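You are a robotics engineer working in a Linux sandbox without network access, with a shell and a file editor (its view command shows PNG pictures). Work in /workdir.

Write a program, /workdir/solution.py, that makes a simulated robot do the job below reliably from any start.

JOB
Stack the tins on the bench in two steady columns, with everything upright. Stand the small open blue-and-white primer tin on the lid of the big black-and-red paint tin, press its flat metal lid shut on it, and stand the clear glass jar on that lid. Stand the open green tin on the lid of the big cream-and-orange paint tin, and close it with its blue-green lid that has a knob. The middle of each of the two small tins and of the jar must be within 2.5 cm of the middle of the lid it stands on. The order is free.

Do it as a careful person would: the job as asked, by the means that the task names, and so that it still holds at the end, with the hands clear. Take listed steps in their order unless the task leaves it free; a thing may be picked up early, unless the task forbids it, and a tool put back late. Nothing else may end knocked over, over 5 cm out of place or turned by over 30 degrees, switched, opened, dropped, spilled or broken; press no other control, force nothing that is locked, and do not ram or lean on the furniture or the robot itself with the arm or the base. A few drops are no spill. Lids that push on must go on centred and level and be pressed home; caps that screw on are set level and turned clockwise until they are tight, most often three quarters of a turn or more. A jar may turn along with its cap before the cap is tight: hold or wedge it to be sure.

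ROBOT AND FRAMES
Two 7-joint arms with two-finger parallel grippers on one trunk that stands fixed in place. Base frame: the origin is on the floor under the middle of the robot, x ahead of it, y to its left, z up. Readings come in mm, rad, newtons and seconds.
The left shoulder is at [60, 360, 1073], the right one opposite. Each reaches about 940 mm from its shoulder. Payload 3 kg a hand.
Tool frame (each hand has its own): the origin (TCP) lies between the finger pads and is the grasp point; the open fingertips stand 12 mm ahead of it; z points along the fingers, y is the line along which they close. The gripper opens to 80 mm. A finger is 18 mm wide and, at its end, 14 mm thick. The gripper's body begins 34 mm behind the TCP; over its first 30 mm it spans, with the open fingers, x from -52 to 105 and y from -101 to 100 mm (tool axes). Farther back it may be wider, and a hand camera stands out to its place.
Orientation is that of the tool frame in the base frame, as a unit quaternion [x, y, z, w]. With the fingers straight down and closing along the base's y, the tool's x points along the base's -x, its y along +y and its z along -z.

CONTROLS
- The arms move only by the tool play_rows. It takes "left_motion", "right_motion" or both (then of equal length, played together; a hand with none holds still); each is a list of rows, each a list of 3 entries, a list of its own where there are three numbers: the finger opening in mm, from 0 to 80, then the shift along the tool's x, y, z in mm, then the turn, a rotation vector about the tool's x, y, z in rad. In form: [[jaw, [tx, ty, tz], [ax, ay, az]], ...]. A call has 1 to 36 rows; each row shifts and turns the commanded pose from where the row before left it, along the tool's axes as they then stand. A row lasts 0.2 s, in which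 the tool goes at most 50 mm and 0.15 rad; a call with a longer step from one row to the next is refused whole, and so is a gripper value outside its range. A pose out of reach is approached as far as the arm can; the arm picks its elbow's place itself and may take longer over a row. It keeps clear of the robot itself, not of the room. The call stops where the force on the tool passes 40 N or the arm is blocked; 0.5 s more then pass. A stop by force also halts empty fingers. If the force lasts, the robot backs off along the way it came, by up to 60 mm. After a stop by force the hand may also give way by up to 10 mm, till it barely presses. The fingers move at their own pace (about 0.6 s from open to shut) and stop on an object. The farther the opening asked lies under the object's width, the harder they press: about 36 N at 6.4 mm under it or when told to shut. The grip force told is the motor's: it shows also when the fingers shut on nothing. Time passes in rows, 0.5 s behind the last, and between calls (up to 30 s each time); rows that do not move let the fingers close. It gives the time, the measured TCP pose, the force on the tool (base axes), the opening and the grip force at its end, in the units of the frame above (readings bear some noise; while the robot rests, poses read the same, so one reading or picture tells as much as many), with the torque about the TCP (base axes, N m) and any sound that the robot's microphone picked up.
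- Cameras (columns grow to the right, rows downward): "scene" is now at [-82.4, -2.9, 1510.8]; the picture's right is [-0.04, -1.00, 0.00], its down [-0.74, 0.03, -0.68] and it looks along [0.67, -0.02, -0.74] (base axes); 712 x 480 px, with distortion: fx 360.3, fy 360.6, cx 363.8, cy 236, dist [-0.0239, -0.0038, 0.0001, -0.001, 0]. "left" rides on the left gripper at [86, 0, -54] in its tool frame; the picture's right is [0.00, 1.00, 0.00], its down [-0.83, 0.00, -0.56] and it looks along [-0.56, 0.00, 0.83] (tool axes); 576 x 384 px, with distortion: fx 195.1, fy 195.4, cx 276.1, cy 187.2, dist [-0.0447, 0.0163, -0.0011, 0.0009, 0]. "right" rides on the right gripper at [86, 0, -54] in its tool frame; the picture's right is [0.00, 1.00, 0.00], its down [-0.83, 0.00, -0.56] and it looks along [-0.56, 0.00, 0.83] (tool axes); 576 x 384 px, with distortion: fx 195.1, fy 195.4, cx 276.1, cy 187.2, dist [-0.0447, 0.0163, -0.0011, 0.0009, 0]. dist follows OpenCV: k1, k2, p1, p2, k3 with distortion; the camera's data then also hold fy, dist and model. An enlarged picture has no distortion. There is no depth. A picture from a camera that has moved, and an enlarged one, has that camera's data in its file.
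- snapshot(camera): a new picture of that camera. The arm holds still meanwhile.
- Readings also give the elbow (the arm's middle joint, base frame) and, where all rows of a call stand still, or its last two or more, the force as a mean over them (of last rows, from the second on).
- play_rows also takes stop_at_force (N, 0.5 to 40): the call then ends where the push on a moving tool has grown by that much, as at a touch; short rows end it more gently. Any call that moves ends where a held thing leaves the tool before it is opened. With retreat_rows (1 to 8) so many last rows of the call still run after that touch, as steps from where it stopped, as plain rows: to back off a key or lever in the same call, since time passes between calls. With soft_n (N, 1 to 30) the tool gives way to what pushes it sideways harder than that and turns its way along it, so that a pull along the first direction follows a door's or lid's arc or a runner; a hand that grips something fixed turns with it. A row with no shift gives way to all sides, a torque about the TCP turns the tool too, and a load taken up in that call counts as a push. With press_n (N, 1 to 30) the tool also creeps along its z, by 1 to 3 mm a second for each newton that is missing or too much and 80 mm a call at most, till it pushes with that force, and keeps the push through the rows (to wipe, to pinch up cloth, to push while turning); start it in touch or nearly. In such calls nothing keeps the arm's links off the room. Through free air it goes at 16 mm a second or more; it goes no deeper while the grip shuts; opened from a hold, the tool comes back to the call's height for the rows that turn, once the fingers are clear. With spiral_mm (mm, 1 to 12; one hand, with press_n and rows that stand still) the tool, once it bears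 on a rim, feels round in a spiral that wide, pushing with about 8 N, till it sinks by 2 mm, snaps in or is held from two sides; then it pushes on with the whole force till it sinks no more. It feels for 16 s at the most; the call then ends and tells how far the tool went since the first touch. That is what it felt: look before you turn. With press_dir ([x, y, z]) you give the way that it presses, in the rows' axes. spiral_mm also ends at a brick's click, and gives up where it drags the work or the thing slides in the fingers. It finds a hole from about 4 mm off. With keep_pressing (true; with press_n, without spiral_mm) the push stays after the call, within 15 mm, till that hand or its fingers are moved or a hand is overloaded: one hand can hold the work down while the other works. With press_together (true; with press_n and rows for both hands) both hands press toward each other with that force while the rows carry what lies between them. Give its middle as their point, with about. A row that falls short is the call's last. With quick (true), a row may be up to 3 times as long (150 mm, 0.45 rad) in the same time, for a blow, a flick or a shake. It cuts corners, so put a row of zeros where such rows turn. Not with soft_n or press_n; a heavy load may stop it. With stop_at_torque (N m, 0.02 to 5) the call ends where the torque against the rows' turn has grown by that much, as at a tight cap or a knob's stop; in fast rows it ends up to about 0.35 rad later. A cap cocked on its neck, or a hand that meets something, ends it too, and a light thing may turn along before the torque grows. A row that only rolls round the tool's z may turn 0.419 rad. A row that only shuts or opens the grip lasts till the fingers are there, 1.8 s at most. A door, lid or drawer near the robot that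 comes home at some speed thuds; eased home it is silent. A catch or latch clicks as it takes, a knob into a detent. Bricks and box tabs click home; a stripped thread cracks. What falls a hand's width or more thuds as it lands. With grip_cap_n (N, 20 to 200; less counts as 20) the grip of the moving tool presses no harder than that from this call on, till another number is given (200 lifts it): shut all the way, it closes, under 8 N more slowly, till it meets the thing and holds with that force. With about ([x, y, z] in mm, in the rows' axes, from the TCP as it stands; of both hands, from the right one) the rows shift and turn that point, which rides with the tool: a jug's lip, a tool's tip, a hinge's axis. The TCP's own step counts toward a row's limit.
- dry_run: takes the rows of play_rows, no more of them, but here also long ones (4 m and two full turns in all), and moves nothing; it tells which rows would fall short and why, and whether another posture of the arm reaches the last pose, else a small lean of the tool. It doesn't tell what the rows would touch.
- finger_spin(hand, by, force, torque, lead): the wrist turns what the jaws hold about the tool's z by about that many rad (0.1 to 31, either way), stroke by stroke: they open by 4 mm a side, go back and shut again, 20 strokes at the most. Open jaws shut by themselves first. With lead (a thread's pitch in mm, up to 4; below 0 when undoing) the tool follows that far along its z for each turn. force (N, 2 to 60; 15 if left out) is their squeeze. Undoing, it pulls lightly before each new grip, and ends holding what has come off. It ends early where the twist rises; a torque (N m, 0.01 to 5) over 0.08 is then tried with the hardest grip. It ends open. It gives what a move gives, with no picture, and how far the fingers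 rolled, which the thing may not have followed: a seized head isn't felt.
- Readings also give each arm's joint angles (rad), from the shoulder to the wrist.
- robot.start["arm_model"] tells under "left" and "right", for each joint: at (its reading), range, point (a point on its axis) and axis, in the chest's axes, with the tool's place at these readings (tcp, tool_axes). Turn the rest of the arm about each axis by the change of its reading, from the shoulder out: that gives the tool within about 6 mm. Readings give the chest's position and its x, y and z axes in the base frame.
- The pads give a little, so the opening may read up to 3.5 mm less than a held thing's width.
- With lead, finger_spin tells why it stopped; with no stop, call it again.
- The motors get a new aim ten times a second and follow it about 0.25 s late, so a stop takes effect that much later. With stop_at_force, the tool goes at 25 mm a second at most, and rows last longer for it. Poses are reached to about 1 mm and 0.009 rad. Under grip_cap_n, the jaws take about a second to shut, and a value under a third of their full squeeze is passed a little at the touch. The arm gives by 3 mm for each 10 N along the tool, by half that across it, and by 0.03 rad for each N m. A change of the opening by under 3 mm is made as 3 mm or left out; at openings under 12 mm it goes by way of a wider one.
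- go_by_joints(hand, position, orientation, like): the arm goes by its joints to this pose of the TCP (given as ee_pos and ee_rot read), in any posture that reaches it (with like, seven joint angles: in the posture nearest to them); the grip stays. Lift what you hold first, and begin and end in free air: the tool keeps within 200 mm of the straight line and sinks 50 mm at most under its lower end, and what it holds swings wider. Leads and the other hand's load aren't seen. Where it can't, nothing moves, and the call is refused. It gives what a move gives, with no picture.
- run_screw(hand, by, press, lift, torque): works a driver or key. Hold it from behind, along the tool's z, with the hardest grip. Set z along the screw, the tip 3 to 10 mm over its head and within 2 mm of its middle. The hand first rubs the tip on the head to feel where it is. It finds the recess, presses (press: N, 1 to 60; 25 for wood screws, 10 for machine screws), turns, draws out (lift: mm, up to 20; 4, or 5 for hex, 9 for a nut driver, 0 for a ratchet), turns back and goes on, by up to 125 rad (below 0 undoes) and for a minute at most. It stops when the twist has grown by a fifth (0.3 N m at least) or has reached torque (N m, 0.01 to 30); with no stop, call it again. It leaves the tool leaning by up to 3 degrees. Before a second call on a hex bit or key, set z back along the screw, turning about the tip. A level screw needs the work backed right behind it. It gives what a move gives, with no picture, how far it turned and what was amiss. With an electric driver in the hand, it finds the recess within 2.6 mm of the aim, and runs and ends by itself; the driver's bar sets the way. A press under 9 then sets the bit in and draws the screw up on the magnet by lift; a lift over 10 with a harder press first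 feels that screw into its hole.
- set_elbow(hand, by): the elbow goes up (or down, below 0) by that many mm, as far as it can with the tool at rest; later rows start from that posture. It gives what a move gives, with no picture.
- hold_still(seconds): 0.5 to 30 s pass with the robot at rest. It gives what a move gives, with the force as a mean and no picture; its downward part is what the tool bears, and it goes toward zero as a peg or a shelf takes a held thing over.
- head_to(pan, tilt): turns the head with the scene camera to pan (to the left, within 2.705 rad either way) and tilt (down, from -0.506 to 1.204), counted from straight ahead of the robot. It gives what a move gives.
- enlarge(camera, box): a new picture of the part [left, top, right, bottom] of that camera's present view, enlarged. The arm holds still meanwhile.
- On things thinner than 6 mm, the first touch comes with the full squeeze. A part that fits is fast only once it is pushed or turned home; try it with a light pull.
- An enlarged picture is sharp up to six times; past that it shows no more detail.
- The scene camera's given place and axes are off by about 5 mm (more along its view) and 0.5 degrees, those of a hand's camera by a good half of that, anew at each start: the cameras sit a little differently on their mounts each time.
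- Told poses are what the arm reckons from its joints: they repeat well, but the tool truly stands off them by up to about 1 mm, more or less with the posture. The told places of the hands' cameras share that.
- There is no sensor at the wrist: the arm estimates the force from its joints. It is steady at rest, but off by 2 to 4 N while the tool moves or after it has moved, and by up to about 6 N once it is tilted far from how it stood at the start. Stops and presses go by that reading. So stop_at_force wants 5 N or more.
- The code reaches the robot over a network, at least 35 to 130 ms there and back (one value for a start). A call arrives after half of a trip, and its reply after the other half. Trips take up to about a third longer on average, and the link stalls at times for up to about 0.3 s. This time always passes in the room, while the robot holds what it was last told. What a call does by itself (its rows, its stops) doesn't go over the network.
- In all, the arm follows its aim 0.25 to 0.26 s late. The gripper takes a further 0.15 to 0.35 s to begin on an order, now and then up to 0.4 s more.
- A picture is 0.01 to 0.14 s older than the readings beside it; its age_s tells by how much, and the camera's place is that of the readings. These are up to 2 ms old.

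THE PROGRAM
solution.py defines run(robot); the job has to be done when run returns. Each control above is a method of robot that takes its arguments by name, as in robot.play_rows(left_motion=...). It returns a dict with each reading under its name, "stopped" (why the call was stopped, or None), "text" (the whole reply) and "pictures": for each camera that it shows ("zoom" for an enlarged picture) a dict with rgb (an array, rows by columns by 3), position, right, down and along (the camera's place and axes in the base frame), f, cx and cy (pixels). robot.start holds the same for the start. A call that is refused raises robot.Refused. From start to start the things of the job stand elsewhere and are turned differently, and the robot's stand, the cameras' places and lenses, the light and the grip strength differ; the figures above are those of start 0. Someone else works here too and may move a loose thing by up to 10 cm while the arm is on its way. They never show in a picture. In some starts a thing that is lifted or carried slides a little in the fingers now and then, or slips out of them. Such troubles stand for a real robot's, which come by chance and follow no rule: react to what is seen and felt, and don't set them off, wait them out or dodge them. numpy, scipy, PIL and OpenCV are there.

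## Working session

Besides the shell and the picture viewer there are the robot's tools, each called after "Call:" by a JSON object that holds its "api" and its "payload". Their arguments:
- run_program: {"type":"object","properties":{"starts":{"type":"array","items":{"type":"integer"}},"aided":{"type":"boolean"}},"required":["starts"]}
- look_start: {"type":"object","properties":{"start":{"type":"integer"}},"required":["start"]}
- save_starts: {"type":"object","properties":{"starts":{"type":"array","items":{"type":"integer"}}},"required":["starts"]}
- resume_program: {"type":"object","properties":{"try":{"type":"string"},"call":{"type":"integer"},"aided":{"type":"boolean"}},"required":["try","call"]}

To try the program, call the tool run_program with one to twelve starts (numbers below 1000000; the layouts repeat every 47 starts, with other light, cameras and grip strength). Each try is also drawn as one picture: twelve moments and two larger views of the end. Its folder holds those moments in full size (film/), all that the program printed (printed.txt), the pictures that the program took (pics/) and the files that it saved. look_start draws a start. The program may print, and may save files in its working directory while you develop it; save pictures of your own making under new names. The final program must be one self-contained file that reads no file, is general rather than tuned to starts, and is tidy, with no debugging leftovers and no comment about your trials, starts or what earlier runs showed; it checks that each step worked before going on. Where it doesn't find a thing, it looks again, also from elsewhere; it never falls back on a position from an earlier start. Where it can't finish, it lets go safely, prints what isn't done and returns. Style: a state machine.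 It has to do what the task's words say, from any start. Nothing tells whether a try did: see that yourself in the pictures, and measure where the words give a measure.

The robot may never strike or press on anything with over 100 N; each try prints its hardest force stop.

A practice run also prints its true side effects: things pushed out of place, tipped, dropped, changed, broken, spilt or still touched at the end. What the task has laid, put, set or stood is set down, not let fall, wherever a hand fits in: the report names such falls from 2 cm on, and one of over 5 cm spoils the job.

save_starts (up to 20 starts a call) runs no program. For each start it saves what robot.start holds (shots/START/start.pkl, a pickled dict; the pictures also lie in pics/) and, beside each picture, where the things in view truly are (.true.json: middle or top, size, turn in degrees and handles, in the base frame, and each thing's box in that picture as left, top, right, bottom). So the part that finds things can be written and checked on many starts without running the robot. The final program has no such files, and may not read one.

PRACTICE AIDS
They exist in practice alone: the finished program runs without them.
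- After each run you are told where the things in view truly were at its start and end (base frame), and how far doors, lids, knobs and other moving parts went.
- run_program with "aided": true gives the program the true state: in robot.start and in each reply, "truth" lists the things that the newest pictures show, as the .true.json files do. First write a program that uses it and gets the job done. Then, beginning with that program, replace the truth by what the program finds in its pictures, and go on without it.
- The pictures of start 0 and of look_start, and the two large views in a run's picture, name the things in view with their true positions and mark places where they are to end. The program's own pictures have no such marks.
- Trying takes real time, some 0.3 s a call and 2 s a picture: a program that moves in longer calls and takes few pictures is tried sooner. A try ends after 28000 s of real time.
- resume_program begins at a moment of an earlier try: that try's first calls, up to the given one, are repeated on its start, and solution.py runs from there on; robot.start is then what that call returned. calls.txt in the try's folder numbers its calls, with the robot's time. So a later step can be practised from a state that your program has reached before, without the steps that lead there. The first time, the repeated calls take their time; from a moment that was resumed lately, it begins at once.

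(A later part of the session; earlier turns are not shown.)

```bash
cd /workdir && cat src/a_geom.py src/b_view.py
```

```text
"""Stack the tins on the bench in two columns.

Lengths are in mm, forces in N and angles in degrees; places are in the base frame.
Every thing of the job is an upright round body, placed by the middle of its foot.
"""
import re
from collections import Counter
from contextlib import suppress
from enum import Enum, auto
from functools import cached_property
from itertools import pairwise, product, takewhile
from typing import NamedTuple

import cv2
import numpy as np
from scipy import ndimage
from scipy.optimize import least_squares
from scipy.spatial.transform import Rotation

UP = np.array([0.0, 0.0, 1.0])
BENCH_HEIGHT = 762.0


class Trouble(Exception):
    """A step did not go as it should."""


class OutOfReach(Trouble):
    """An arm can't go where it was sent, and has not moved."""


# ---------------------------------------------------------------------------- things

class Shape(NamedTuple):
    title: str
    radius: float
    height: float
    wall: float          # height of the straight side
    rings: tuple         # (radius, height) of the circles that show from above
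    glass: bool = False

    @property
    def least_score(self):
        """A picture has to fit the outline better than this to show the thing."""
        return 0.38 if self.glass else 0.5

    def rings_at(self, foot):
        """The circles to look for at that place: up on a lid, glass shows best by its foot."""
        return ((self.radius, 4.0),) if self.glass and is_above_bench(foot) else self.rings


class Hold(NamedTuple):
    """Finger gaps: on the way to a thing, and the least and the most that tell of a good hold."""
    open: float
    least: float
    most: float


BIG_LID_RINGS = ((63.0, 161.0), (23.0, 160.0), (70.0, 161.0), (74.5, 157.0))
SHAPES = {
    "black": Shape("black-and-red paint tin", 74, 161, 157, BIG_LID_RINGS),
    "cream": Shape("cream-and-orange paint tin", 74, 161, 157, BIG_LID_RINGS),
    "primer": Shape("primer tin", 53, 117, 117, ((53.5, 116.0), (45.8, 114.5))),
    "green": Shape("green tin", 53, 135, 135, ((52.7, 135.0),)),
    "flat lid": Shape("flat metal lid", 52.5, 3.5, 0, ((49.5, 3.5), (42.0, 3.0), (16.3, 2.0))),
    "knob lid": Shape("lid with the knob", 56, 44, 16, ((55.5, 16.0), (11.0, 40.0))),
    "timer": Shape("timer", 31, 58, 53, ((31.0, 53.0),)),
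    "jar": Shape("glass jar", 36.8, 110, 110, ((36.7, 109.5),), glass=True),
}
SUPPORT = {"primer": "black", "flat lid": "primer", "jar": "flat lid",
           "green": "cream", "knob lid": "green"}

HOLDS = {"primer": Hold(38.0, 1.5, 11.0), "green": Hold(38.0, 1.5, 11.0), "jar": Hold(38.0, 1.5, 11.0),
         "flat lid": Hold(30.0, 1.0, 6.0), "knob lid": Hold(50.0, 14.0, 25.0)}
WALL_RADIUS = {"primer": 50.0, "green": 51.0, "jar": 35.5}   # where the fingers meet
# For each tilt of the hand, how deep the TCP can go under a rim with the palm still above it.
WALL_GRIP_DEPTHS = {-15: 19.0, 0: 23.0, 10: 21.0, 17: 18.0, 24: 15.0, 30: 13.0}
MOST_SAG = 20.0            # a held thing may come to hang so much lower than it was taken
PROPPED = 9.0              # a tin that leans with its foot on a lid seems to stand so much higher
DOME_HEIGHT = 27.5         # of the knob lid without its knob
SKIRT_DEPTH = 14.0         # the knob lid reaches so far down over the green tin
LID_INSET = 23.0           # of the flat lid's middle from the bench's edge, for the pinch
PINCH_DEPTH = 14.5         # the fingertips reach so far over the flat lid
CENTRED = 17.0             # the job allows 25 mm; the rest is left for measuring errors


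# -------------------------------------------------------------------------- geometry

def direction(angle):
    return np.array([np.cos(np.radians(angle)), np.sin(np.radians(angle)), 0.0])


def heading(vector):
    return float(np.degrees(np.arctan2(vector[1], vector[0])))


def flat(vector):
    return vector * [1, 1, 0]


def apart(a, b):
    """The level distance between two places."""
    return float(np.linalg.norm(flat(a - b)))


def is_above_bench(foot):
    return foot[2] > BENCH_HEIGHT + 2 * PROPPED


def leaning(angle, tilt):
    """Tool axes with the fingers down and their tips tilted toward the given heading."""
    turn = Rotation.from_euler("ZY", [angle, -tilt], degrees=True)
    return turn.as_matrix() @ np.diag([-1.0, 1.0, -1.0])


def level(angle, closing):
    """Tool axes with the fingers along the given heading, closing along the given line."""
    along = direction(angle)
    return np.column_stack([np.cross(closing, along), closing, along])


def arc(radius, height, angles):
    """Points of a level circle round the z axis, and its tangents there."""
    cos, sin = np.cos(angles), np.sin(angles)
    return (np.column_stack([radius * cos, radius * sin, np.full_like(cos, height)]),
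            np.column_stack([-sin, cos, np.zeros_like(cos)]))


def box_points(*spans):
    """Points that cover the surface of a box."""
    ticks = [np.linspace(low, high, 2 + int((high - low) / 22)) for low, high in spans]
    points = np.array(list(product(*ticks)))
    return points[(points[..., None] == np.array(spans)).any(axis=(1, 2))]


HAND_POINTS = np.vstack([
    box_points((-9, 9), (-36, 36), (-34, 12)),        # fingers
    box_points((-36, 36), (-101, 101), (-100, -34)),  # palm
    box_points((-52, 105), (-32, 32), (-100, -34)),   # camera and its bracket
    box_points((-50, 50), (-50, 50), (-260, -100)),   # wrist
])


class Pose(NamedTuple):
    pos: np.ndarray
    rot: np.ndarray

    def shifted(self, by):
        return Pose(self.pos + by, self.rot)

    def raised(self, by):
        return self.shifted(by * UP)

    def no_lower_than(self, height):
        return self.raised(max(0.0, height - self.pos[2]))

    def is_at(self, other):
        return np.allclose(self.pos, other.pos) and np.allclose(self.rot, other.rot)

    def turned(self, pivot, axis, angle):
        turn = Rotation.from_rotvec(np.radians(angle) * axis).as_matrix()
        return Pose(pivot + turn @ (self.pos - pivot), turn @ self.rot)

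    def turn_to(self, other):
        """The rotation vector, in this pose's axes, that leads to the other pose."""
        return Rotation.from_matrix(self.rot.T @ other.rot).as_rotvec()

    def toward(self, other, shares):
        turns = Rotation.from_rotvec(np.outer(shares, self.turn_to(other))).as_matrix()
        return [Pose(self.pos + share * (other.pos - self.pos), self.rot @ turn)
                for share, turn in zip(shares, turns)]

    def to_base(self, points):
        return self.pos + points @ self.rot.T

    def to_tool(self, points):
        return (points - self.pos) @ self.rot


class Edge(NamedTuple):
    """The bench's front edge: a point on it and the heading across it, onto the bench."""
    point: np.ndarray
    angle: float

    def inset(self, points):
        return (points - self.point) @ direction(self.angle)


class World:
    """What is known of the things: where those stand that are in no hand, and which lids are shut."""

    def __init__(self):
        self.feet = {}
        self.shut = set()
        self.lost = {}       # places on the columns that are kept clear of until the thing is in hand

    def lose(self, name):
        if self.is_up(name):
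            self.lost[name] = self.feet[name]
        self.feet.pop(name, None)

    def note_shut(self, lid):
        """A lid that is shut tells where its tin stands."""
        self.shut.add(lid)
        self.feet[SUPPORT[lid]] = np.append(self.feet[lid][:2], self.feet[SUPPORT[lid]][2])

    def differs_from(self, feet):
        return any(apart(foot, feet[name]) > 20 for name, foot in self.feet.items())

    def top(self, name):
        return self.feet[name] + SHAPES[name].height * UP

    def seat(self, name):
        """Where the thing's foot is to end."""
        return self.top(SUPPORT[name]) - (SKIRT_DEPTH if name == "knob lid" else 0.0) * UP

    def is_up(self, name):
        return name in self.feet and is_above_bench(self.feet[name])

    def is_seated(self, name):
        return (self.is_up(name) and SUPPORT[name] in self.feet
                and apart(self.feet[name], self.seat(name)) < CENTRED)

    def can_stand(self, name, foot):
        """Could the thing stand there: well on its support, or on the bench and clear of the others?"""
        if is_above_bench(foot) and SUPPORT[name] in self.feet:
            return apart(foot, self.seat(name)) < 0.6 * SHAPES[SUPPORT[name]].radius
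        return all(other == name or self.is_up(other)
                   or apart(place, foot) > 0.8 * (SHAPES[name].radius + SHAPES[other].radius)
                   for other, place in self.feet.items())

    def clearance(self, points, skip=()):
        """The least gap between the points and the things."""
        gap = np.inf
        for name, foot in (*self.feet.items(), *self.lost.items()):
            if name not in skip:
                offset = points - foot
                beside = np.hypot(offset[:, 0], offset[:, 1]) - SHAPES[name].radius
                gap = min(gap, np.maximum(beside, offset[:, 2] - SHAPES[name].height).min())
        return gap


# -------------------------------------------------------------------------- pictures

def structure(image, blur, pool):
    """The image's gradients as doubled-angle cosine, doubled-angle sine and energy."""
    image = cv2.GaussianBlur(image, (0, 0), blur)
    gx, gy = (cv2.Scharr(image, -1, dx, 1 - dx, scale=1 / 32) for dx in (1, 0))
    parts = [gx * gx - gy * gy, 2 * gx * gy, gx * gx + gy * gy]
    mean = np.full((1, 3), 1 / 3)
    return cv2.GaussianBlur(np.dstack([cv2.transform(part, mean) for part in parts]), (0, 0), pool)


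def edge_field(image, glass, seen=None):
    """How the edge at each pixel runs, as two harmonics that hardly depend on its contrast.

    Glass shows only by thin lines, so for it plain steps in brightness are played down.
    """
    seen = np.ones(image.shape[:2], bool) if seen is None else seen
    if glass:
        plain = cv2.medianBlur(np.clip(image - 10, 0, 255).astype(np.uint8), 9) + np.float32(10)
        tensor = structure(image - plain, 0.5, 1.8)
        floor = 0.4 * np.percentile(tensor[seen, 2], 40) + 0.6 * structure(plain, 0.5, 1.8)[..., 2]
    else:
        tensor = structure(image, 0.9, 0.9)
        floor = 1.5 * np.percentile(tensor[seen, 2], 40)
    cos, sin = (seen * tensor[..., i] / (tensor[..., 2] + floor + 0.05) for i in (0, 1))
    size = np.hypot(cos, sin) + 1e-6
    return np.dstack([cos, sin, (cos * cos - sin * sin) / size, 2 * cos * sin / size]).astype("f")


def harmonics(normal):
    """The pattern that scores 1 in an edge field on an edge with this normal (rad)."""
    return 0.5 * np.stack([wave(k * normal) for k in (2, 4) for wave in (np.cos, np.sin)], -1)


def ring_scores(field, radius):
    """How well a circle of this radius (pixels) round each pixel fits the edge field."""
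    ticks = np.arange(-int(radius) - 2, int(radius) + 3)
    x, y = np.meshgrid(ticks, ticks)
    weight = np.clip(1.5 - abs(np.hypot(x, y) - radius), 0, 1)
    kernel = (weight[..., None] / weight.sum() * harmonics(np.arctan2(y, x))).astype("f")
    return sum(cv2.filter2D(field[..., i], -1, kernel[..., i], borderType=cv2.BORDER_CONSTANT)
               for i in range(4))


def square_grid(middle, span, step):
    ticks = np.arange(-span, span + step / 2, step)
    x, y = np.meshgrid(ticks, ticks)
    return middle + np.dstack([x, y, np.zeros_like(x)])


def peaks(scores, grid, count, window):
    """The grid's places with the highest local maxima of the scores."""
    tops = (scores == ndimage.maximum_filter(scores, window)) & (scores > 0.03)
    return grid[tops][np.argsort(-scores[tops])[:count]]


def outline(shape, foot, eye):
    """The lines of a thing as seen from the eye, each as points from its foot, tangents and weight."""
    full_turn = np.linspace(0, 2 * np.pi, 120, endpoint=False)
    ray = foot + shape.height * UP - eye
    top_weight = np.clip(-3 * ray[2] / np.linalg.norm(ray) - 0.4, 0.1, 1) * (0.4 if shape.glass else 1)
    rings = shape.rings_at(foot)
    lines = [(*arc(*ring, full_turn), top_weight / len(rings)) for ring in rings]
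    if shape.wall and apart(eye, foot) > 1.15 * shape.radius:
        facing, half = np.radians(heading(eye - foot)), np.arccos(shape.radius / apart(eye, foot))
        bottom, tangents = arc(shape.radius, 0.5, facing + np.linspace(-half, half, 50))
        rise = np.outer(np.linspace(0.1, 0.9, 25) * shape.wall, UP)
        for end in bottom[[0, -1]]:
            lines.append((end + rise, np.tile(UP, (25, 1)), 0.15 * half * min(1, shape.wall / 100)))
        if not shape.glass:
            lines.append((bottom, tangents, 0.25 * half))
    total = sum(weight for _, _, weight in lines)
    return [(points, tangents, weight / total) for points, tangents, weight in lines]


def remount(eye, axes, offset):
    """A camera's place and axes after a shift and a small turn (six numbers, in its own axes)."""
    return eye + offset[:3] @ axes, Rotation.from_rotvec(offset[3:]).as_matrix().T @ axes


class View:
    """One picture, with the geometry of its camera and the bodies that may hide things in it."""

    def __init__(self, camera, picture, offset, bodies):
        self.camera, self.rgb, self.bodies = camera, picture["rgb"], bodies
        self.told = (np.array(picture["position"], float),
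                     np.array([picture[axis] for axis in ("right", "down", "along")], float))
        self.eye, self.axes = remount(*self.told, offset)
        self.size = np.array(self.rgb.shape[1::-1])
        self.focal = np.array([picture["f"], picture.get("fy", picture["f"])])
        self.centre = np.array([picture["cx"], picture["cy"]])
        self.distortion = picture.get("dist", np.zeros(5))
        self.fields = {}

    @cached_property
    def tone(self):
        return np.sqrt(self.rgb.astype("f") + 10) * 16

    def project(self, points):
        local = (points - self.eye) @ self.axes.T
        x, y = (np.clip(local[..., i] / np.maximum(local[..., 2], 1e-3), -2.2, 2.2) for i in (0, 1))
        k1, k2, p1, p2, k3 = self.distortion
        r2 = np.minimum(x * x + y * y, 3.6)
        gain = 1 + r2 * (k1 + r2 * (k2 + r2 * k3)) + 2 * (p1 * y + p2 * x)
        return np.stack([x * gain + p2 * r2, y * gain + p1 * r2], -1) * self.focal + self.centre

    def covers(self, pixels):
        return ((pixels > 1) & (pixels < self.size - 2)).all(-1)

    def pitch(self, point):
        """The size of a pixel at that point."""
        return max((point - self.eye) @ self.axes[2], 20) / self.focal[0]

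    def shows(self, points, owner=None):
        """Which of the points are in the picture and behind no body other than their owner."""
        shown = self.covers(self.project(points))
        rays = points - self.eye
        length = (flat(rays) ** 2).sum(-1) + 1e-9
        for name, foot in self.bodies.items():
            if name != owner and not SHAPES[name].glass:
                shape, offset = SHAPES[name], flat(foot - self.eye)
                nearest = rays @ offset / length
                half = np.sqrt(np.maximum(nearest ** 2 - (offset @ offset - shape.radius ** 2) / length, 0))
                shares = np.clip([nearest - half, nearest + half], 0, 0.97)
                heights = self.eye[2] - foot[2] + shares * rays[..., 2]
                shown &= ~((shares[1] > shares[0]) & (heights.max(0) > 0) & (heights.min(0) < shape.wall))
        return shown

    def line_fit(self, points, tangents, glass=False):
        """How well the picture's edges follow the tangents at the points: 0 by chance, 1 at best."""
        if glass not in self.fields:
            self.fields[glass] = edge_field(self.tone, glass)
        pixels = self.project(points)
        along = self.project(points + tangents) - pixels
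        found = cv2.remap(self.fields[glass], pixels.astype("f"), None, cv2.INTER_LINEAR)
        return (found * harmonics(np.arctan2(along[..., 0], -along[..., 1]))).sum(-1)

    def ring_fit(self, shape, grid):
        """How well the shape's circles fit with its foot at each place of a level grid."""
        step = grid[0, 1, 0] - grid[0, 0, 0]
        blur = 0.4 * step / self.pitch(grid.mean((0, 1)) + shape.height * UP)
        tone = cv2.GaussianBlur(self.tone, (0, 0), blur) if blur > 0.5 else self.tone
        scores, plane, field = np.zeros(grid.shape[:2], "f"), -np.inf, None
        rings = shape.rings_at(grid[0, 0])
        for radius, height in rings:
            if abs(height - plane) > step:
                pixels, plane = self.project(grid + height * UP).astype("f"), height
                seen = self.covers(pixels)
                if not seen.any():
                    break
                plan = cv2.remap(tone, pixels, None, cv2.INTER_LINEAR, borderMode=cv2.BORDER_REPLICATE)
                field = edge_field(plan, shape.glass, seen)
            scores += ring_scores(field, radius / step)
        return scores / len(rings)

    def fit(self, name, foot, span, least_shown=0.7):
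        """Shift the thing's outline to where it fits best; gives the score and the foot.

        Glass is easily mistaken, so a low power makes it score only if all of its lines show.
        """
        shape = SHAPES[name]
        power = 0.3 if shape.glass else 1.0
        lines = []
        for points, tangents, weight in outline(shape, foot, self.eye):
            shown = self.shows(foot + points, name)
            if shown.any():
                lines.append((points[shown], tangents[shown], weight * shown.mean()))
        if not lines:
            return 0.0, foot
        total = sum(weight for _, _, weight in lines)
        for reach in (span, 0.3 * span):
            feet = square_grid(foot, reach, reach / 4).reshape(-1, 1, 3)
            scores = sum(
                weight * self.line_fit(feet + points, tangents, shape.glass).mean(1).clip(0) ** power
                for points, tangents, weight in lines) / total
            foot = feet[scores.argmax(), 0]
        return float(scores.max() ** (1 / power) * min(1.0, total / least_shown)), foot

    def find(self, name, near, span):
        """The places within the span that look like the thing, as (score, foot), best first."""
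        shape = SHAPES[name]
        step = float(np.clip(self.pitch(near + shape.height * UP), 0.7, 3.0))
        grid = square_grid(near, span + shape.radius, step)
        scores = self.ring_fit(shape, grid) * (np.linalg.norm(grid - near, axis=-1) < span)
        fits = [self.fit(name, foot, 2.2 * step) for foot in peaks(scores, grid, 4, int(10 / step))]
        return sorted([*fits, self.fit(name, near, 8)], key=lambda fit: -fit[0])

    def label(self, name, foot):
        """The red, green and blue of the thing's near side, unrolled; rows run upward."""
        shape = SHAPES[name]
        angles = np.radians(heading(self.eye - foot)) + np.linspace(-1.25, 1.25, 60)
        side = np.array([arc(shape.radius, share * shape.wall, angles)[0]
                         for share in np.linspace(0.04, 0.94, 40)])
        colours = cv2.remap(self.rgb, self.project(foot + side).astype("f"), None, cv2.INTER_LINEAR)
        return np.moveaxis(colours + 4.0, -1, 0)


def red_band(label):
    """How much redder a label is at its top than near its foot."""
    redness = label[0] / label[1]
    return np.percentile(redness[33:39].mean(0), 92) / np.percentile(redness[3:12].mean(0), 92)


def greenness(label):
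    return np.median((label[1] / np.sqrt(label[0] * label[2]))[15:])


LOOKALIKES = (("black", "cream", red_band), ("green", "primer", greenness))


def likely_places(views, name, grid):
    """The few places of the grid where the views together best suggest the thing."""
    slack = int(round(16 / (grid[0, 1, 0] - grid[0, 0, 0]))) | 1
    total = sum(ndimage.maximum_filter(np.maximum(view.ring_fit(SHAPES[name], grid), 0), slack) ** 2
                for view in views)
    return peaks(cv2.GaussianBlur(np.sqrt(total), (0, 0), slack / 3), grid, 10, 3 * slack)


def find_edge(view, lid):
    """The bench's front edge: the first long straight line on the robot's side of the flat lid."""
    def line_scores(angle, offsets):
        along = direction(angle + 90)
        points = (lid - offsets[:, None, None] * direction(angle)
                  + np.linspace(-220, 220, 110)[:, None] * along)
        is_bare = np.linalg.norm(points - lid, axis=-1) > SHAPES["flat lid"].radius
        shown = view.covers(view.project(points)) & is_bare
        return (shown * view.line_fit(points, along)).sum(1) / np.maximum(shown.sum(1), 60)

    angles, offsets = np.arange(-70, 70, 0.5), np.arange(4.0, 220.0)
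    scores = np.array([line_scores(angle, offsets) for angle in angles])
    best = scores.max(0)
    lines = np.flatnonzero((best > 0.62) & (best == ndimage.maximum_filter(best, 7)))
    if not len(lines):
        return None
    angle = angles[scores[:, lines[0]].argmax()]
    return Edge(lid - offsets[lines[0]] * direction(angle), angle)
```

```bash
cd /workdir && cat src/c_arm.py
```

```text
# ------------------------------------------------------------------------- the robot

class Link:
    """Calls the robot; keeps its latest readings and whether a lid last snapped shut or popped open."""

    def __init__(self, robot):
        self.robot = robot
        self.readings = dict(robot.start)
        self.lid_sound = None

    def call(self, control, **arguments):
        try:
            reply = getattr(self.robot, control)(**arguments)
        except self.robot.Refused as refusal:
            raise Trouble(f"{control} was refused: {refusal}") from refusal
        self.readings.update(reply)
        for line in reply["text"].splitlines():
            if line.startswith("heard"):
                self.lid_sound = [self.lid_sound, *re.findall("snap|pop", line)][-1]
        return reply


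class Load(NamedTuple):
    name: str
    foot: np.ndarray     # in the tool's axes
    taken_at: Pose


class Arm:
    MOST_ROWS = 36

    def __init__(self, link, side):
        self.link, self.side = link, side
        self.outward = 1 if side == "left" else -1
        start = link.readings
        self.shoulder = np.add(start["arm_model"][side]["point"][0], start["chest position"])
        self.home_posture = list(start[f"{side}_joint angles"])
        aside = 30 * self.outward
        self.rest = Pose(self.shoulder + 350 * direction(aside) + 180 * UP, leaning(aside, 0))
        self.jaw = 80.0
        self.is_level = False
        self.load = None

    @property
    def pose(self):
        readings = self.link.readings
        return Pose(np.array(readings[f"{self.side}_ee_pos"], float),
                    Rotation.from_quat(readings[f"{self.side}_ee_rot"]).as_matrix())

    @property
    def width(self):
        return self.link.readings[f"{self.side}_width"]

    @property
    def is_empty(self):
        return self.width < 1.0

    @property
    def is_twisted(self):
        """Has the upper arm wound itself up, so that the shoulder may come to its end?"""
        return abs(self.link.readings[f"{self.side}_joint angles"][2]) > 0.55

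    def bearing(self, point):
        return heading(point - self.shoulder)

    def strain(self, pose):
        """A cost that grows as the wrist gets too far from the shoulder or too near to it."""
        reach = pose.to_tool(self.shoulder) + [0, 0, 207]
        stretch = np.hypot(np.hypot(reach[0], reach[1]) - 88, reach[2])
        return (max(0.0, stretch - 640, 250 - stretch) / 14) ** 2

    def eased(self, pose):
        """The pose, shifted to an easy distance from the shoulder."""
        distance = apart(pose.pos, self.shoulder)
        return pose.shifted((np.clip(distance, 350, 600) - distance) * direction(self.bearing(pose.pos)))

    def rows(self, poses):
        """The rows that lead from the present pose through the given ones."""
        return [[self.jaw, here.to_tool(there.pos).tolist(), here.turn_to(there).tolist()]
                for here, there in pairwise([self.pose, *poses])]

    def reaches(self, *poses):
        reply = self.link.call("dry_run", **{f"{self.side}_motion": self.rows(poses)})
        return "fall short" not in reply["text"]

    def play(self, poses, **options):
        """Go through the poses, a row for each; gives the reason if the robot stopped early."""
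        reply = self.link.call("play_rows", **{f"{self.side}_motion": self.rows(poses)}, **options)
        if self.load and (self.is_empty or "left the tool" in str(reply["stopped"])):
            title, self.load = SHAPES[self.load.name].title, None
            raise Trouble(f"the {title} left the fingers")
        return reply["stopped"]

    def move(self, *goals):
        """Go straight from goal to goal through free air, starting and stopping gently."""
        stride, swing = (13.0, 0.06) if self.load else (28.0, 0.09)
        for goal in goals:
            start = self.pose
            length = max(np.linalg.norm(goal.pos - start.pos) / stride,
                         np.linalg.norm(start.turn_to(goal)) / swing)
            legs = int(length / (self.MOST_ROWS - 3)) + 1
            times = np.linspace(0, 1, int(length / legs) + 3)[1:]
            for stop in start.toward(goal, np.arange(1, legs + 1) / legs):
                stopped = self.play(self.pose.toward(stop, times * times * (3 - 2 * times)))
                if stopped:
                    raise Trouble(f"the {self.side} arm stopped: {stopped}")

    def feel(self, goal, force=9.0, stride=5.0):
        """Go slowly toward the goal; tells whether a touch ended the move."""
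        start = self.pose
        count = max(np.linalg.norm(goal.pos - start.pos) / stride,
                    np.linalg.norm(start.turn_to(goal)) / 0.1)
        shares = np.linspace(0, 1, min(int(count) + 1, self.MOST_ROWS) + 1)[1:]
        return bool(self.play(start.toward(goal, shares), stop_at_force=force))

    def creep(self, goal):
        """Go slowly to a goal where nothing should be in the way; a single stop may be a misreading."""
        for _ in range(2):
            if not self.feel(goal) or np.linalg.norm(self.pose.pos - goal.pos) < 4:
                return
        raise Trouble(f"the {self.side} hand met something")

    def press(self, force, poses, **options):
        """Push down with that force while going through the poses."""
        self.play(poses, press_n=force, press_dir=(-UP @ self.pose.rot).tolist(), **options)

    def set_jaw(self, width):
        self.jaw = float(width)
        self.play([self.pose] * 3)

    def swing_to(self, goal, posture):
        """Go by the joints, into the posture nearest to the given one."""
        reply = self.link.call("go_by_joints", hand=self.side, position=goal.pos.tolist(),
                               orientation=Rotation.from_matrix(goal.rot).as_quat().tolist(),
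                               like=list(posture))
        if reply["stopped"]:
            raise Trouble(f"the {self.side} arm stopped: {reply['stopped']}")


class Sighting(NamedTuple):
    """A camera's line of sight to the middle of a thing's first ring."""
    name: str
    camera: str
    told: tuple          # the camera's place and axes as the robot gave them
    ray: np.ndarray      # in the camera's axes
    height: float
    pitch: float


class Eyes:
    """Takes pictures and enters what they show in the world."""

    def __init__(self, link, arms, world):
        self.link, self.arms, self.world = link, arms, world
        pictures = link.readings["pictures"]
        self.offsets = {camera: np.zeros(6) for camera in pictures}
        self.latest = {}
        self.sightings = []
        self.labels = {}
        for camera, picture in pictures.items():
            self.keep(camera, picture)

    def carrier(self, camera):
        return self.arms[camera].pose if camera in self.arms else Pose(np.zeros(3), np.eye(3))

    def view(self, camera, picture):
        held = {arm.load.name: arm.pose.to_base(arm.load.foot) for arm in self.arms.values() if arm.load}
        return View(camera, picture, self.offsets[camera], {**self.world.feet, **held})

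    def keep(self, camera, picture):
        view = self.view(camera, picture)
        self.latest[camera] = view, self.carrier(camera)
        return view

    def whole(self, camera):
        return self.keep(camera, self.link.call("snapshot", camera=camera)["pictures"][camera])

    def enlarged(self, camera, foot, radius, height):
        """A view that is filled by an upright cylinder, with pixels of half a mm at the least."""
        rims = [arc(radius, z, np.linspace(0, 2 * np.pi, 24))[0] for z in (0, height)]
        view, then = self.latest[camera]
        points = then.to_base(self.carrier(camera).to_tool(foot + np.vstack(rims)))
        pixels = view.project(points)
        low, high = np.clip([pixels.min(0), pixels.max(0)], 0, view.size)
        size = view.size * max(((high - low) / view.size).max(), 0.2, 0.5 / view.pitch(points[24:].mean(0)))
        if size[0] > 0.9 * view.size[0]:
            return self.whole(camera)
        corner = np.clip((low + high - size) / 2, 0, view.size - size)
        box = [int(value) for value in (*corner, *(corner + size))]
        return self.view(camera, self.link.call("enlarge", camera=camera, box=box)["pictures"]["zoom"])

    def match(self, view, name, near, span, leeway=0.0):
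        """Where the view shows the thing within the span, if it does."""
        shape = SHAPES[name]
        for score, foot in view.find(name, near, span):
            if score > shape.least_score - leeway and self.world.can_stand(name, foot):
                ring = foot + shape.rings[0][1] * UP
                self.sightings.append(Sighting(name, view.camera, view.told, view.axes @ (ring - view.eye),
                                               ring[2], view.pitch(ring)))
                self.labels[name] = view.label(name, foot)
                return foot
        return None

    def sight(self, camera, name, near, span, leeway=0.0):
        """Look closely for the thing near a place; tells whether it is there."""
        shape = SHAPES[name]
        view = self.enlarged(camera, near, shape.radius + span, shape.height)
        foot = self.match(view, name, near, span, leeway)
        if foot is not None:
            self.world.feet[name] = foot
        return foot is not None

    def confirms(self, view, name):
        """Does the view show the thing at its known place, if only in part?"""
        return view.fit(name, self.world.feet[name], 5, least_shown=0.2)[0] > SHAPES[name].least_score - 0.1

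    def glance(self, camera):
        """Follow up the things on the bench that are in the camera's view."""
        view = self.whole(camera)
        for name, old in list(self.world.feet.items()):
            top = self.world.top(name)
            steep = view.eye[2] - top[2] > 0.35 * apart(view.eye, top)
            if steep and not self.world.is_up(name) and view.shows(top[None], name)[0]:
                foot = self.match(view, name, old, 30)
                if foot is None and not SHAPES[name].glass:
                    foot = self.match(view, name, old, 125)
                if foot is not None and apart(foot, old) > 8:
                    self.world.feet[name] = foot
        return view

    def sort_lookalikes(self):
        """Tell the tins of like shape apart by their colours, and swap those that are mixed up."""
        feet, labels = self.world.feet, self.labels
        for one, other, trait in LOOKALIKES:
            on_bench = all(name in feet and not self.world.is_up(name) for name in (one, other))
            if on_bench and trait(labels[one]) < trait(labels[other]):
                feet[one], feet[other] = feet[other], feet[one]
                labels[one], labels[other] = labels[other], labels[one]
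                self.sightings = [seen for seen in self.sightings if seen.name not in (one, other)]
                for name in (one, other):
                    self.sight("scene", name, feet[name], 40)

    def calibrate(self):
        """Work out how the cameras sit on their mounts, such that all sightings agree."""
        cameras, names = list(self.offsets), sorted({seen.name for seen in self.sightings})

        def unpack(values):
            offsets, places = np.split(values, [6 * len(cameras)])
            return (dict(zip(cameras, offsets.reshape(-1, 6) * spreads)),
                    dict(zip(names, places.reshape(-1, 2))))

        def misfit(values):
            offsets, places = unpack(values)
            errors = [values[:6 * len(cameras)]]
            for seen in self.sightings:
                eye, axes = remount(*seen.told, offsets[seen.camera])
                ray = seen.ray @ axes
                doubt = 0.3 + (0.4 * seen.pitch + 0.2) * (ray @ ray) / ray[2] ** 2
                error = ((eye + ray * (seen.height - eye[2]) / ray[2])[:2] - places[seen.name]) / doubt
                errors.append(error / (1 + error @ error / 4) ** 0.35)
            return np.concatenate(errors)

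        spreads = np.outer([1 if camera in self.arms else 2 for camera in cameras], [2.5] * 3 + [0.004] * 3)
        guess = np.concatenate([np.zeros(spreads.size), *(self.world.feet[name][:2] for name in names)])
        self.offsets, places = unpack(least_squares(misfit, guess, max_nfev=30).x)
        for name, place in places.items():
            self.world.feet[name] = np.append(place, self.world.feet[name][2])
```

```bash
cd /workdir && sed -n 1,360p src/d_job.py
```

```text
# -------------------------------------------------------------------------- handling

class Grip(NamedTuple):
    """A way to hold a thing from above: by which arm, how tilted, and where from its foot."""
    arm: Arm
    tilt: float
    aside: float
    height: float

    def pose(self, foot, angle):
        rot = leaning(angle, self.tilt)
        return Pose(foot + self.aside * rot[:, 1] + self.height * UP, rot)


def lowest_tip(tilt):
    """The middle of the lowest edge of the fingertips at that tilt, in the tool's axes."""
    return np.array([9 * np.sign(tilt), 0, 12])


def crowding(gap, wanted=25.0):
    """A cost that grows as a gap gets narrower than wanted."""
    return 40 * max(0.0, 1 - gap / wanted) ** 2


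def by_cost(options):
    """The second parts of (cost, choice) pairs, cheapest first."""
    return [choice for _, choice in sorted(options, key=lambda option: option[0])]


class Worker:
    """The skills that the steps of the job are made of."""

    HOVER_HEIGHT = BENCH_HEIGHT + 205     # keeps the hand above whatever stands on the bench
    APPROACH = 50.0                       # things are brought in so far above their seat
    LOW_CARRY = 70.0                      # over the bench, where a thing hasn't far to fall
    LEVEL_POSTURE = np.array([-0.9, 0.3, 0.2, 2.7, 1.8, 1.4, -1.4])
    MIRROR = np.array([-1, 1, -1, 1, -1, 1, -1])

    def __init__(self, robot):
        self.link, self.world = Link(robot), World()
        self.arms = {side: Arm(self.link, side) for side in ("left", "right")}
        self.eyes = Eyes(self.link, self.arms, self.world)
        self.attempts = Counter()

    # Moving about

    def room(self, poses, load=None):
        """The least gap between the things and a hand, with its load, at those poses."""
        points = [pose.to_base(HAND_POINTS) for pose in poses]
        if load:
            rim = arc(SHAPES[load.name].radius, -MOST_SAG, np.linspace(0, 2 * np.pi, 16))[0]
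            points += [pose.to_base(load.foot) + rim for pose in poses]
        return self.world.clearance(np.vstack(points), [load.name] if load else [])

    def route(self, start, goal, load=None):
        """The stops on the way from the start, over the things, to the goal."""
        for height in min(start.pos[2], goal.pos[2]) + np.arange(0, 520, 10):
            first, second = start.no_lower_than(height), goal.no_lower_than(height)
            if self.room(first.toward(second, np.linspace(0, 1, 20)), load) > 28:
                break
        return [stop for last, stop in pairwise([start, first, second, goal]) if not stop.is_at(last)]

    def low_route(self, load):
        """The stops that take a load from its place toward its support, as far as it can stay low."""
        start = load.taken_at.raised(self.LOW_CARRY)
        goal = start.shifted(flat(self.world.seat(load.name) - start.to_base(load.foot)))
        way = start.toward(goal, np.linspace(0.1, 1, 28))
        return [start, *list(takewhile(lambda pose: self.room([pose], load) > 35, way))[-1:]]

    def routes(self, arm, goal):
        """The ways to the goal, best first: over the things, the same at an easy reach, and straight."""
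        start = arm.pose
        for corners in ([start, goal], [start, arm.eased(start), arm.eased(goal), goal]):
            yield [stop for leg in pairwise(corners) for stop in self.route(*leg, arm.load)]
        if self.room(start.toward(goal, np.linspace(0, 1, 60)), arm.load) > 8:
            yield [goal]

    def travel(self, arm, goal):
        """Go to the goal, once the other arm is out of the way."""
        if goal is not arm.rest:
            self.make_way_for(arm)
        for stops in self.routes(arm, goal):
            if arm.reaches(*stops):
                arm.move(*stops)
                return
        raise OutOfReach(f"the {arm.side} arm can't get to {goal.pos.round()}")

    def make_way_for(self, arm):
        for other in self.arms.values():
            if other is not arm:
                self.park(other)

    def park(self, arm):
        if arm.is_level:
            arm.swing_to(arm.rest, arm.home_posture)
            arm.is_level = False
        elif np.linalg.norm(arm.pose.pos - arm.rest.pos) > 20:
            self.travel(arm, arm.rest)

    def untwist(self):
        """Bring each arm that has wound itself up back to the posture that it began in."""
        for arm in self.arms.values():
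            if arm.is_twisted:
                self.park(arm)
                with suppress(Trouble):
                    arm.swing_to(arm.rest, arm.home_posture)

    def stance(self, grip, foot, skip=()):
        """The cost and the pose of the roomiest way to turn that grip round a foot."""
        options = []
        for turn in range(-80, 81, 20):
            pose = grip.pose(foot, grip.arm.bearing(foot) + turn)
            cost = (crowding(self.world.clearance(pose.to_base(HAND_POINTS), skip))
                    + grip.arm.strain(pose) / 2 + grip.arm.strain(pose.raised(60)) / 2
                    + (turn / 50) ** 2 + ((grip.tilt - 8) / 18) ** 2)
            options.append((cost, pose))
        return min(options, key=lambda option: option[0])

    # Looking

    def hover(self, top, arms=None):
        """Bring a hand's camera over a point; gives the arm."""
        height = max(110.0, self.HOVER_HEIGHT - top[2])
        options = []
        for arm, tilt in product(arms or self.arms.values(), (-10, 0, 10, 20, 30, 40)):
            back = 1.5 * tilt * direction(arm.bearing(top))
            cost, pose = self.stance(Grip(arm, tilt, 0, height), top - back)
            options.append((cost, (arm, pose)))
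        for arm, pose in by_cost(options):
            while self.room([pose]) < 30:
                pose = pose.raised(10)
            with suppress(OutOfReach):
                self.travel(arm, pose)
                return arm
        raise OutOfReach(f"no hand can look at {top.round()}")

    def measure(self, arm, name):
        """Place the thing anew, by the hand's camera or else the head's; gives how far off it was."""
        old = self.world.feet[name]
        for camera, span, leeway in ((arm.side, 28, 0.13), (arm.side, 130, 0.0), ("scene", 40, 0.0)):
            if self.eyes.sight(camera, name, old, span, leeway):
                return apart(old, self.world.feet[name])
        self.world.lose(name)
        raise Trouble(f"the {SHAPES[name].title} doesn't show where it was")

    def examine(self, name, arms=None):
        """Measure the thing from right above it; gives the arm."""
        for _ in range(3):
            arm = self.hover(self.world.top(name), arms)
            if self.measure(arm, name) < 25:
                break
        return arm

    def check_support(self, arm):
        """Tells whether what the held thing goes on is still in its place; else finds it."""
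        name = SUPPORT[arm.load.name]
        old = self.world.feet[name]
        view = self.eyes.whole(arm.side)
        if self.eyes.confirms(view, name):
            return True
        foot = self.eyes.match(view, name, old, 130)
        if foot is not None:
            self.world.feet[name] = foot
        elif not self.eyes.sight("scene", name, old, 130):
            raise Trouble(f"the {SHAPES[name].title} doesn't show where it was")
        return apart(old, self.world.feet[name]) < 8

    def check_wall_grip(self, arm):
        """Make sure that the thing whose wall is held stands on the expected side of the fingers."""
        name, pose, view = arm.load.name, arm.pose, self.eyes.whole(arm.side)
        feet = [pose.turned(pose.pos, UP, turn).to_base(arm.load.foot) for turn in range(-12, 348, 12)]
        scores = [view.fit(name, foot, 5)[0] for foot in feet]
        if max(scores[3:]) > max(scores[:3]) + 0.15:
            raise Trouble(f"the fingers hold the {SHAPES[name].title} by another side than they should")

    # Taking and setting down from above

    def grips(self, name):
        """All ways to hold the thing: a tin or the jar by its wall, a lid by its knob."""
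        ways = list(product(self.arms.values(), WALL_GRIP_DEPTHS))
        if name not in WALL_RADIUS:
            return [Grip(arm, tilt, 0, DOME_HEIGHT - leaning(0, tilt)[2] @ lowest_tip(tilt))
                    for arm, tilt in ways]
        return [Grip(arm, tilt, side * WALL_RADIUS[name], SHAPES[name].height - WALL_GRIP_DEPTHS[tilt])
                for arm, tilt in ways for side in (1, -1)]

    def choose_grip(self, name):
        """The best grip that gets the thing to its seat.

        A grip counts as worse if the thing could fall on another, or if its arm has failed at it.
        """
        foot, options = self.world.feet[name], []
        for grip in self.grips(name):
            take_cost, take = self.stance(grip, foot, [name])
            put_cost, put = self.stance(grip, self.world.seat(name), [name, SUPPORT[name]])
            under_fingers = flat(take.pos) + foot[2] * UP
            fall_room = self.world.clearance(under_fingers[None], [name]) - SHAPES[name].radius
            cost = take_cost + put_cost + 2 * (fall_room < 25) + 2 * self.attempts[name, grip.arm]
            options.append((cost, (grip, take, put)))
        for grip, take, put in by_cost(options)[:10]:
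            self.make_way_for(grip.arm)
            load = Load(name, take.to_tool(foot), take)
            stops = [*self.route(grip.arm.pose, self.above(take)), take, *self.low_route(load)]
            stops += self.route(stops[-1], put.raised(self.APPROACH + 25), load)
            if grip.arm.reaches(*stops, put):
                self.attempts[name, grip.arm] += 1
                return grip
        raise Trouble(f"no arm can take the {SHAPES[name].title} to its place")

    def above(self, pose):
        """Where the hand stops to look before it comes down to grip at that pose."""
        return pose.raised(100).no_lower_than(self.HOVER_HEIGHT)

    def approach(self, grip, name):
        """Bring the open fingers to the thing, looking on the way; gives up if anything was moved."""
        arm, planned = grip.arm, dict(self.world.feet)
        pose = self.stance(grip, planned[name], [name])[1]
        above = self.above(pose)
        self.travel(arm, above)
        self.eyes.glance(arm.side)
        self.measure(arm, name)
        pose = pose.shifted(self.world.feet[name] - planned[name])
        if self.world.differs_from(planned):
            return False
        arm.creep(pose.raised(40))
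        if not self.eyes.confirms(self.eyes.whole(arm.side), name):
            arm.move(above)
            if self.measure(arm, name) > 6:
                return False
            arm.creep(pose.raised(40))
        arm.creep(pose)
        return True

    def shut_on(self, arm, name):
        """Shut the fingers, and make sure by their gap that they hold the thing."""
        arm.set_jaw(0)
        if not HOLDS[name].least < arm.width < HOLDS[name].most:
            raise Trouble(f"the fingers shut to {arm.width} mm, not on the {SHAPES[name].title}")
        arm.load = Load(name, arm.pose.to_tool(self.world.feet.pop(name)), arm.pose)
        self.world.lost.pop(name, None)

    def take(self, name):
        """Grip the thing from above, once its support is measured; gives the grip."""
        for _ in range(4):
            grip = self.choose_grip(name)
            if not self.world.is_up(name):
                self.examine(SUPPORT[name], [grip.arm])
            grip.arm.jaw = HOLDS[name].open
            if self.approach(grip, name):
                self.shut_on(grip.arm, name)
                return grip
        raise Trouble(f"the {SHAPES[name].title} doesn't stay in one place")

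    def carry(self, grip):
        """Bring a thing that is held from above to its support, low over the bench where that is clear."""
        arm, support = grip.arm, SUPPORT[grip.arm.load.name]
        stops = self.low_route(arm.load)
        arm.move(*(stops if arm.reaches(*stops) else stops[:1]))
        return self.bring(arm, lambda top: self.stance(grip, top, [support])[1])

    def bring(self, arm, pose_over):
        """Carry the held thing over its support; gives the pose at which they would touch."""
        support = SUPPORT[arm.load.name]
        for _ in range(3):
            pose = pose_over(self.world.top(support))
            self.travel(arm, pose.raised(self.APPROACH))
            if self.check_support(arm):
                return pose
        raise Trouble(f"the {SHAPES[support].title} doesn't stay in one place")

    def recentre(self, arm):
        """Lift the held thing just off its support and to the middle; gives the pose to set it down."""
        pose = arm.pose.shifted(flat(self.world.seat(arm.load.name) - arm.pose.to_base(arm.load.foot)))
        arm.move(arm.pose.raised(14), pose.raised(14))
        return pose

    @staticmethod
    def set_down(arm, pose):
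        """Lower the held thing until it is borne; a touch well above the pose has to be felt twice."""
        is_borne = (all(arm.feel(pose.raised(7), force=7, stride=3) for _ in range(2))
                    or arm.feel(pose.raised(-16), force=5.5, stride=1))
        if not is_borne or arm.pose.pos[2] > pose.pos[2] + MOST_SAG + 12:
            raise Trouble(f"the {SHAPES[arm.load.name].title} isn't borne at the height of its seat")

    def let_go(self, arm, jaw, height):
        """Open the fingers on a thing that stands with its foot at that height."""
        load, arm.load = arm.load, None
        self.world.feet[load.name] = flat(arm.pose.to_base(load.foot)) + height * UP
        arm.set_jaw(jaw)

    def stand(self, name):
        """Take a tin or the jar by its wall, stand it on the middle of its support and measure it there."""
        is_up = self.world.is_up(name)
        grip = self.take(name)
        arm = grip.arm
        self.check_wall_grip(arm)
        self.set_down(arm, self.recentre(arm) if is_up else self.carry(grip))
        self.let_go(arm, 32, self.world.seat(name)[2])
        arm.creep(arm.pose.raised(45))
        self.examine(name, [arm])

    def hook_on(self, arm, on_rim):
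        """Tip the knob lid, catch the tin's rim with its low side and level it, which centres it."""
        low_side = on_rim.rot[:, 1] * np.sign(on_rim.to_tool(arm.shoulder)[1] or 1)
        pivot = self.world.top("green") + SHAPES["green"].radius * low_side
        tipped = on_rim.turned(pivot, np.cross(UP, low_side), 14)
        dip = -SKIRT_DEPTH / 2 * UP
        arm.move(tipped.shifted(12 * low_side).raised(20))
        for pose, overhang in ((tipped, 12), (tipped, -1), (on_rim, -7), (on_rim, 0)):
            if arm.feel(pose.shifted(dip + overhang * low_side), force=7, stride=1.5):
                if pose is tipped:
                    arm.move(arm.pose.raised(12), on_rim.raised(8))
                return

    def cap(self):
        """Carry the knob lid to the green tin and push it over the rim."""
        name = "knob lid"
        grip = self.take(name)
        arm = grip.arm
        self.hook_on(arm, self.carry(grip))
        for search in ({}, {"spiral_mm": 7}, {}):
            arm.press(15, [arm.pose] * 12, **search)
            if self.heard_shut():
                break
        else:
            raise Trouble("the lid with the knob doesn't go over the green tin")
        self.let_go(arm, HOLDS[name].open, self.world.seat(name)[2])
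        arm.creep(arm.pose.raised(35))

    def heard_shut(self):
        """Has a lid snapped shut, and not popped open again, since the last one was noted?"""
        return self.link.lid_sound == "snap"

    # Working with the fingertips

    def fingertips_on(self, name, point, arm, tilts):
        """The pose that sets the lowest edge of the fingertips on a point of a lid."""
        grips = [Grip(arm, tilt, 0, 12) for tilt in tilts]
        stances = [self.stance(grip, point, [name, SUPPORT[name]]) for grip in grips]
        tilt, rot = by_cost((cost, (tilt, pose.rot)) for tilt, (cost, pose) in zip(tilts, stances))[0]
        return Pose(point - rot @ lowest_tip(tilt), rot)

    def slide(self, arm, name, shift):
        """Slide the lid that lies under the fingertips; it lags a little behind them."""
        arm.press(6, [arm.pose] * 6)
        shares = np.linspace(0, 1, int(np.linalg.norm(shift) / 4) + 3)
        arm.press(6, arm.pose.toward(arm.pose.shifted(shift), shares))
        self.world.feet[name] = self.world.feet[name] + 0.8 * shift

    def press_shut(self, name):
        """Press on a lid that lies on its tin; if it doesn't snap, centre it and press again."""
        arm = self.examine(name)
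        pose = self.fingertips_on(name, self.world.top(name), arm, (0, 15, 25))
        arm.jaw = 0.0
        self.travel(arm, pose.raised(40))
        if not (arm.feel(pose.raised(4)) or arm.feel(pose.raised(-8), force=7, stride=1.5)):
            raise Trouble(f"the {SHAPES[name].title} isn't felt on its tin")
        arm.press(26, [arm.pose] * 14)
        if not self.heard_shut():
            arm.move(arm.pose.raised(6))
```

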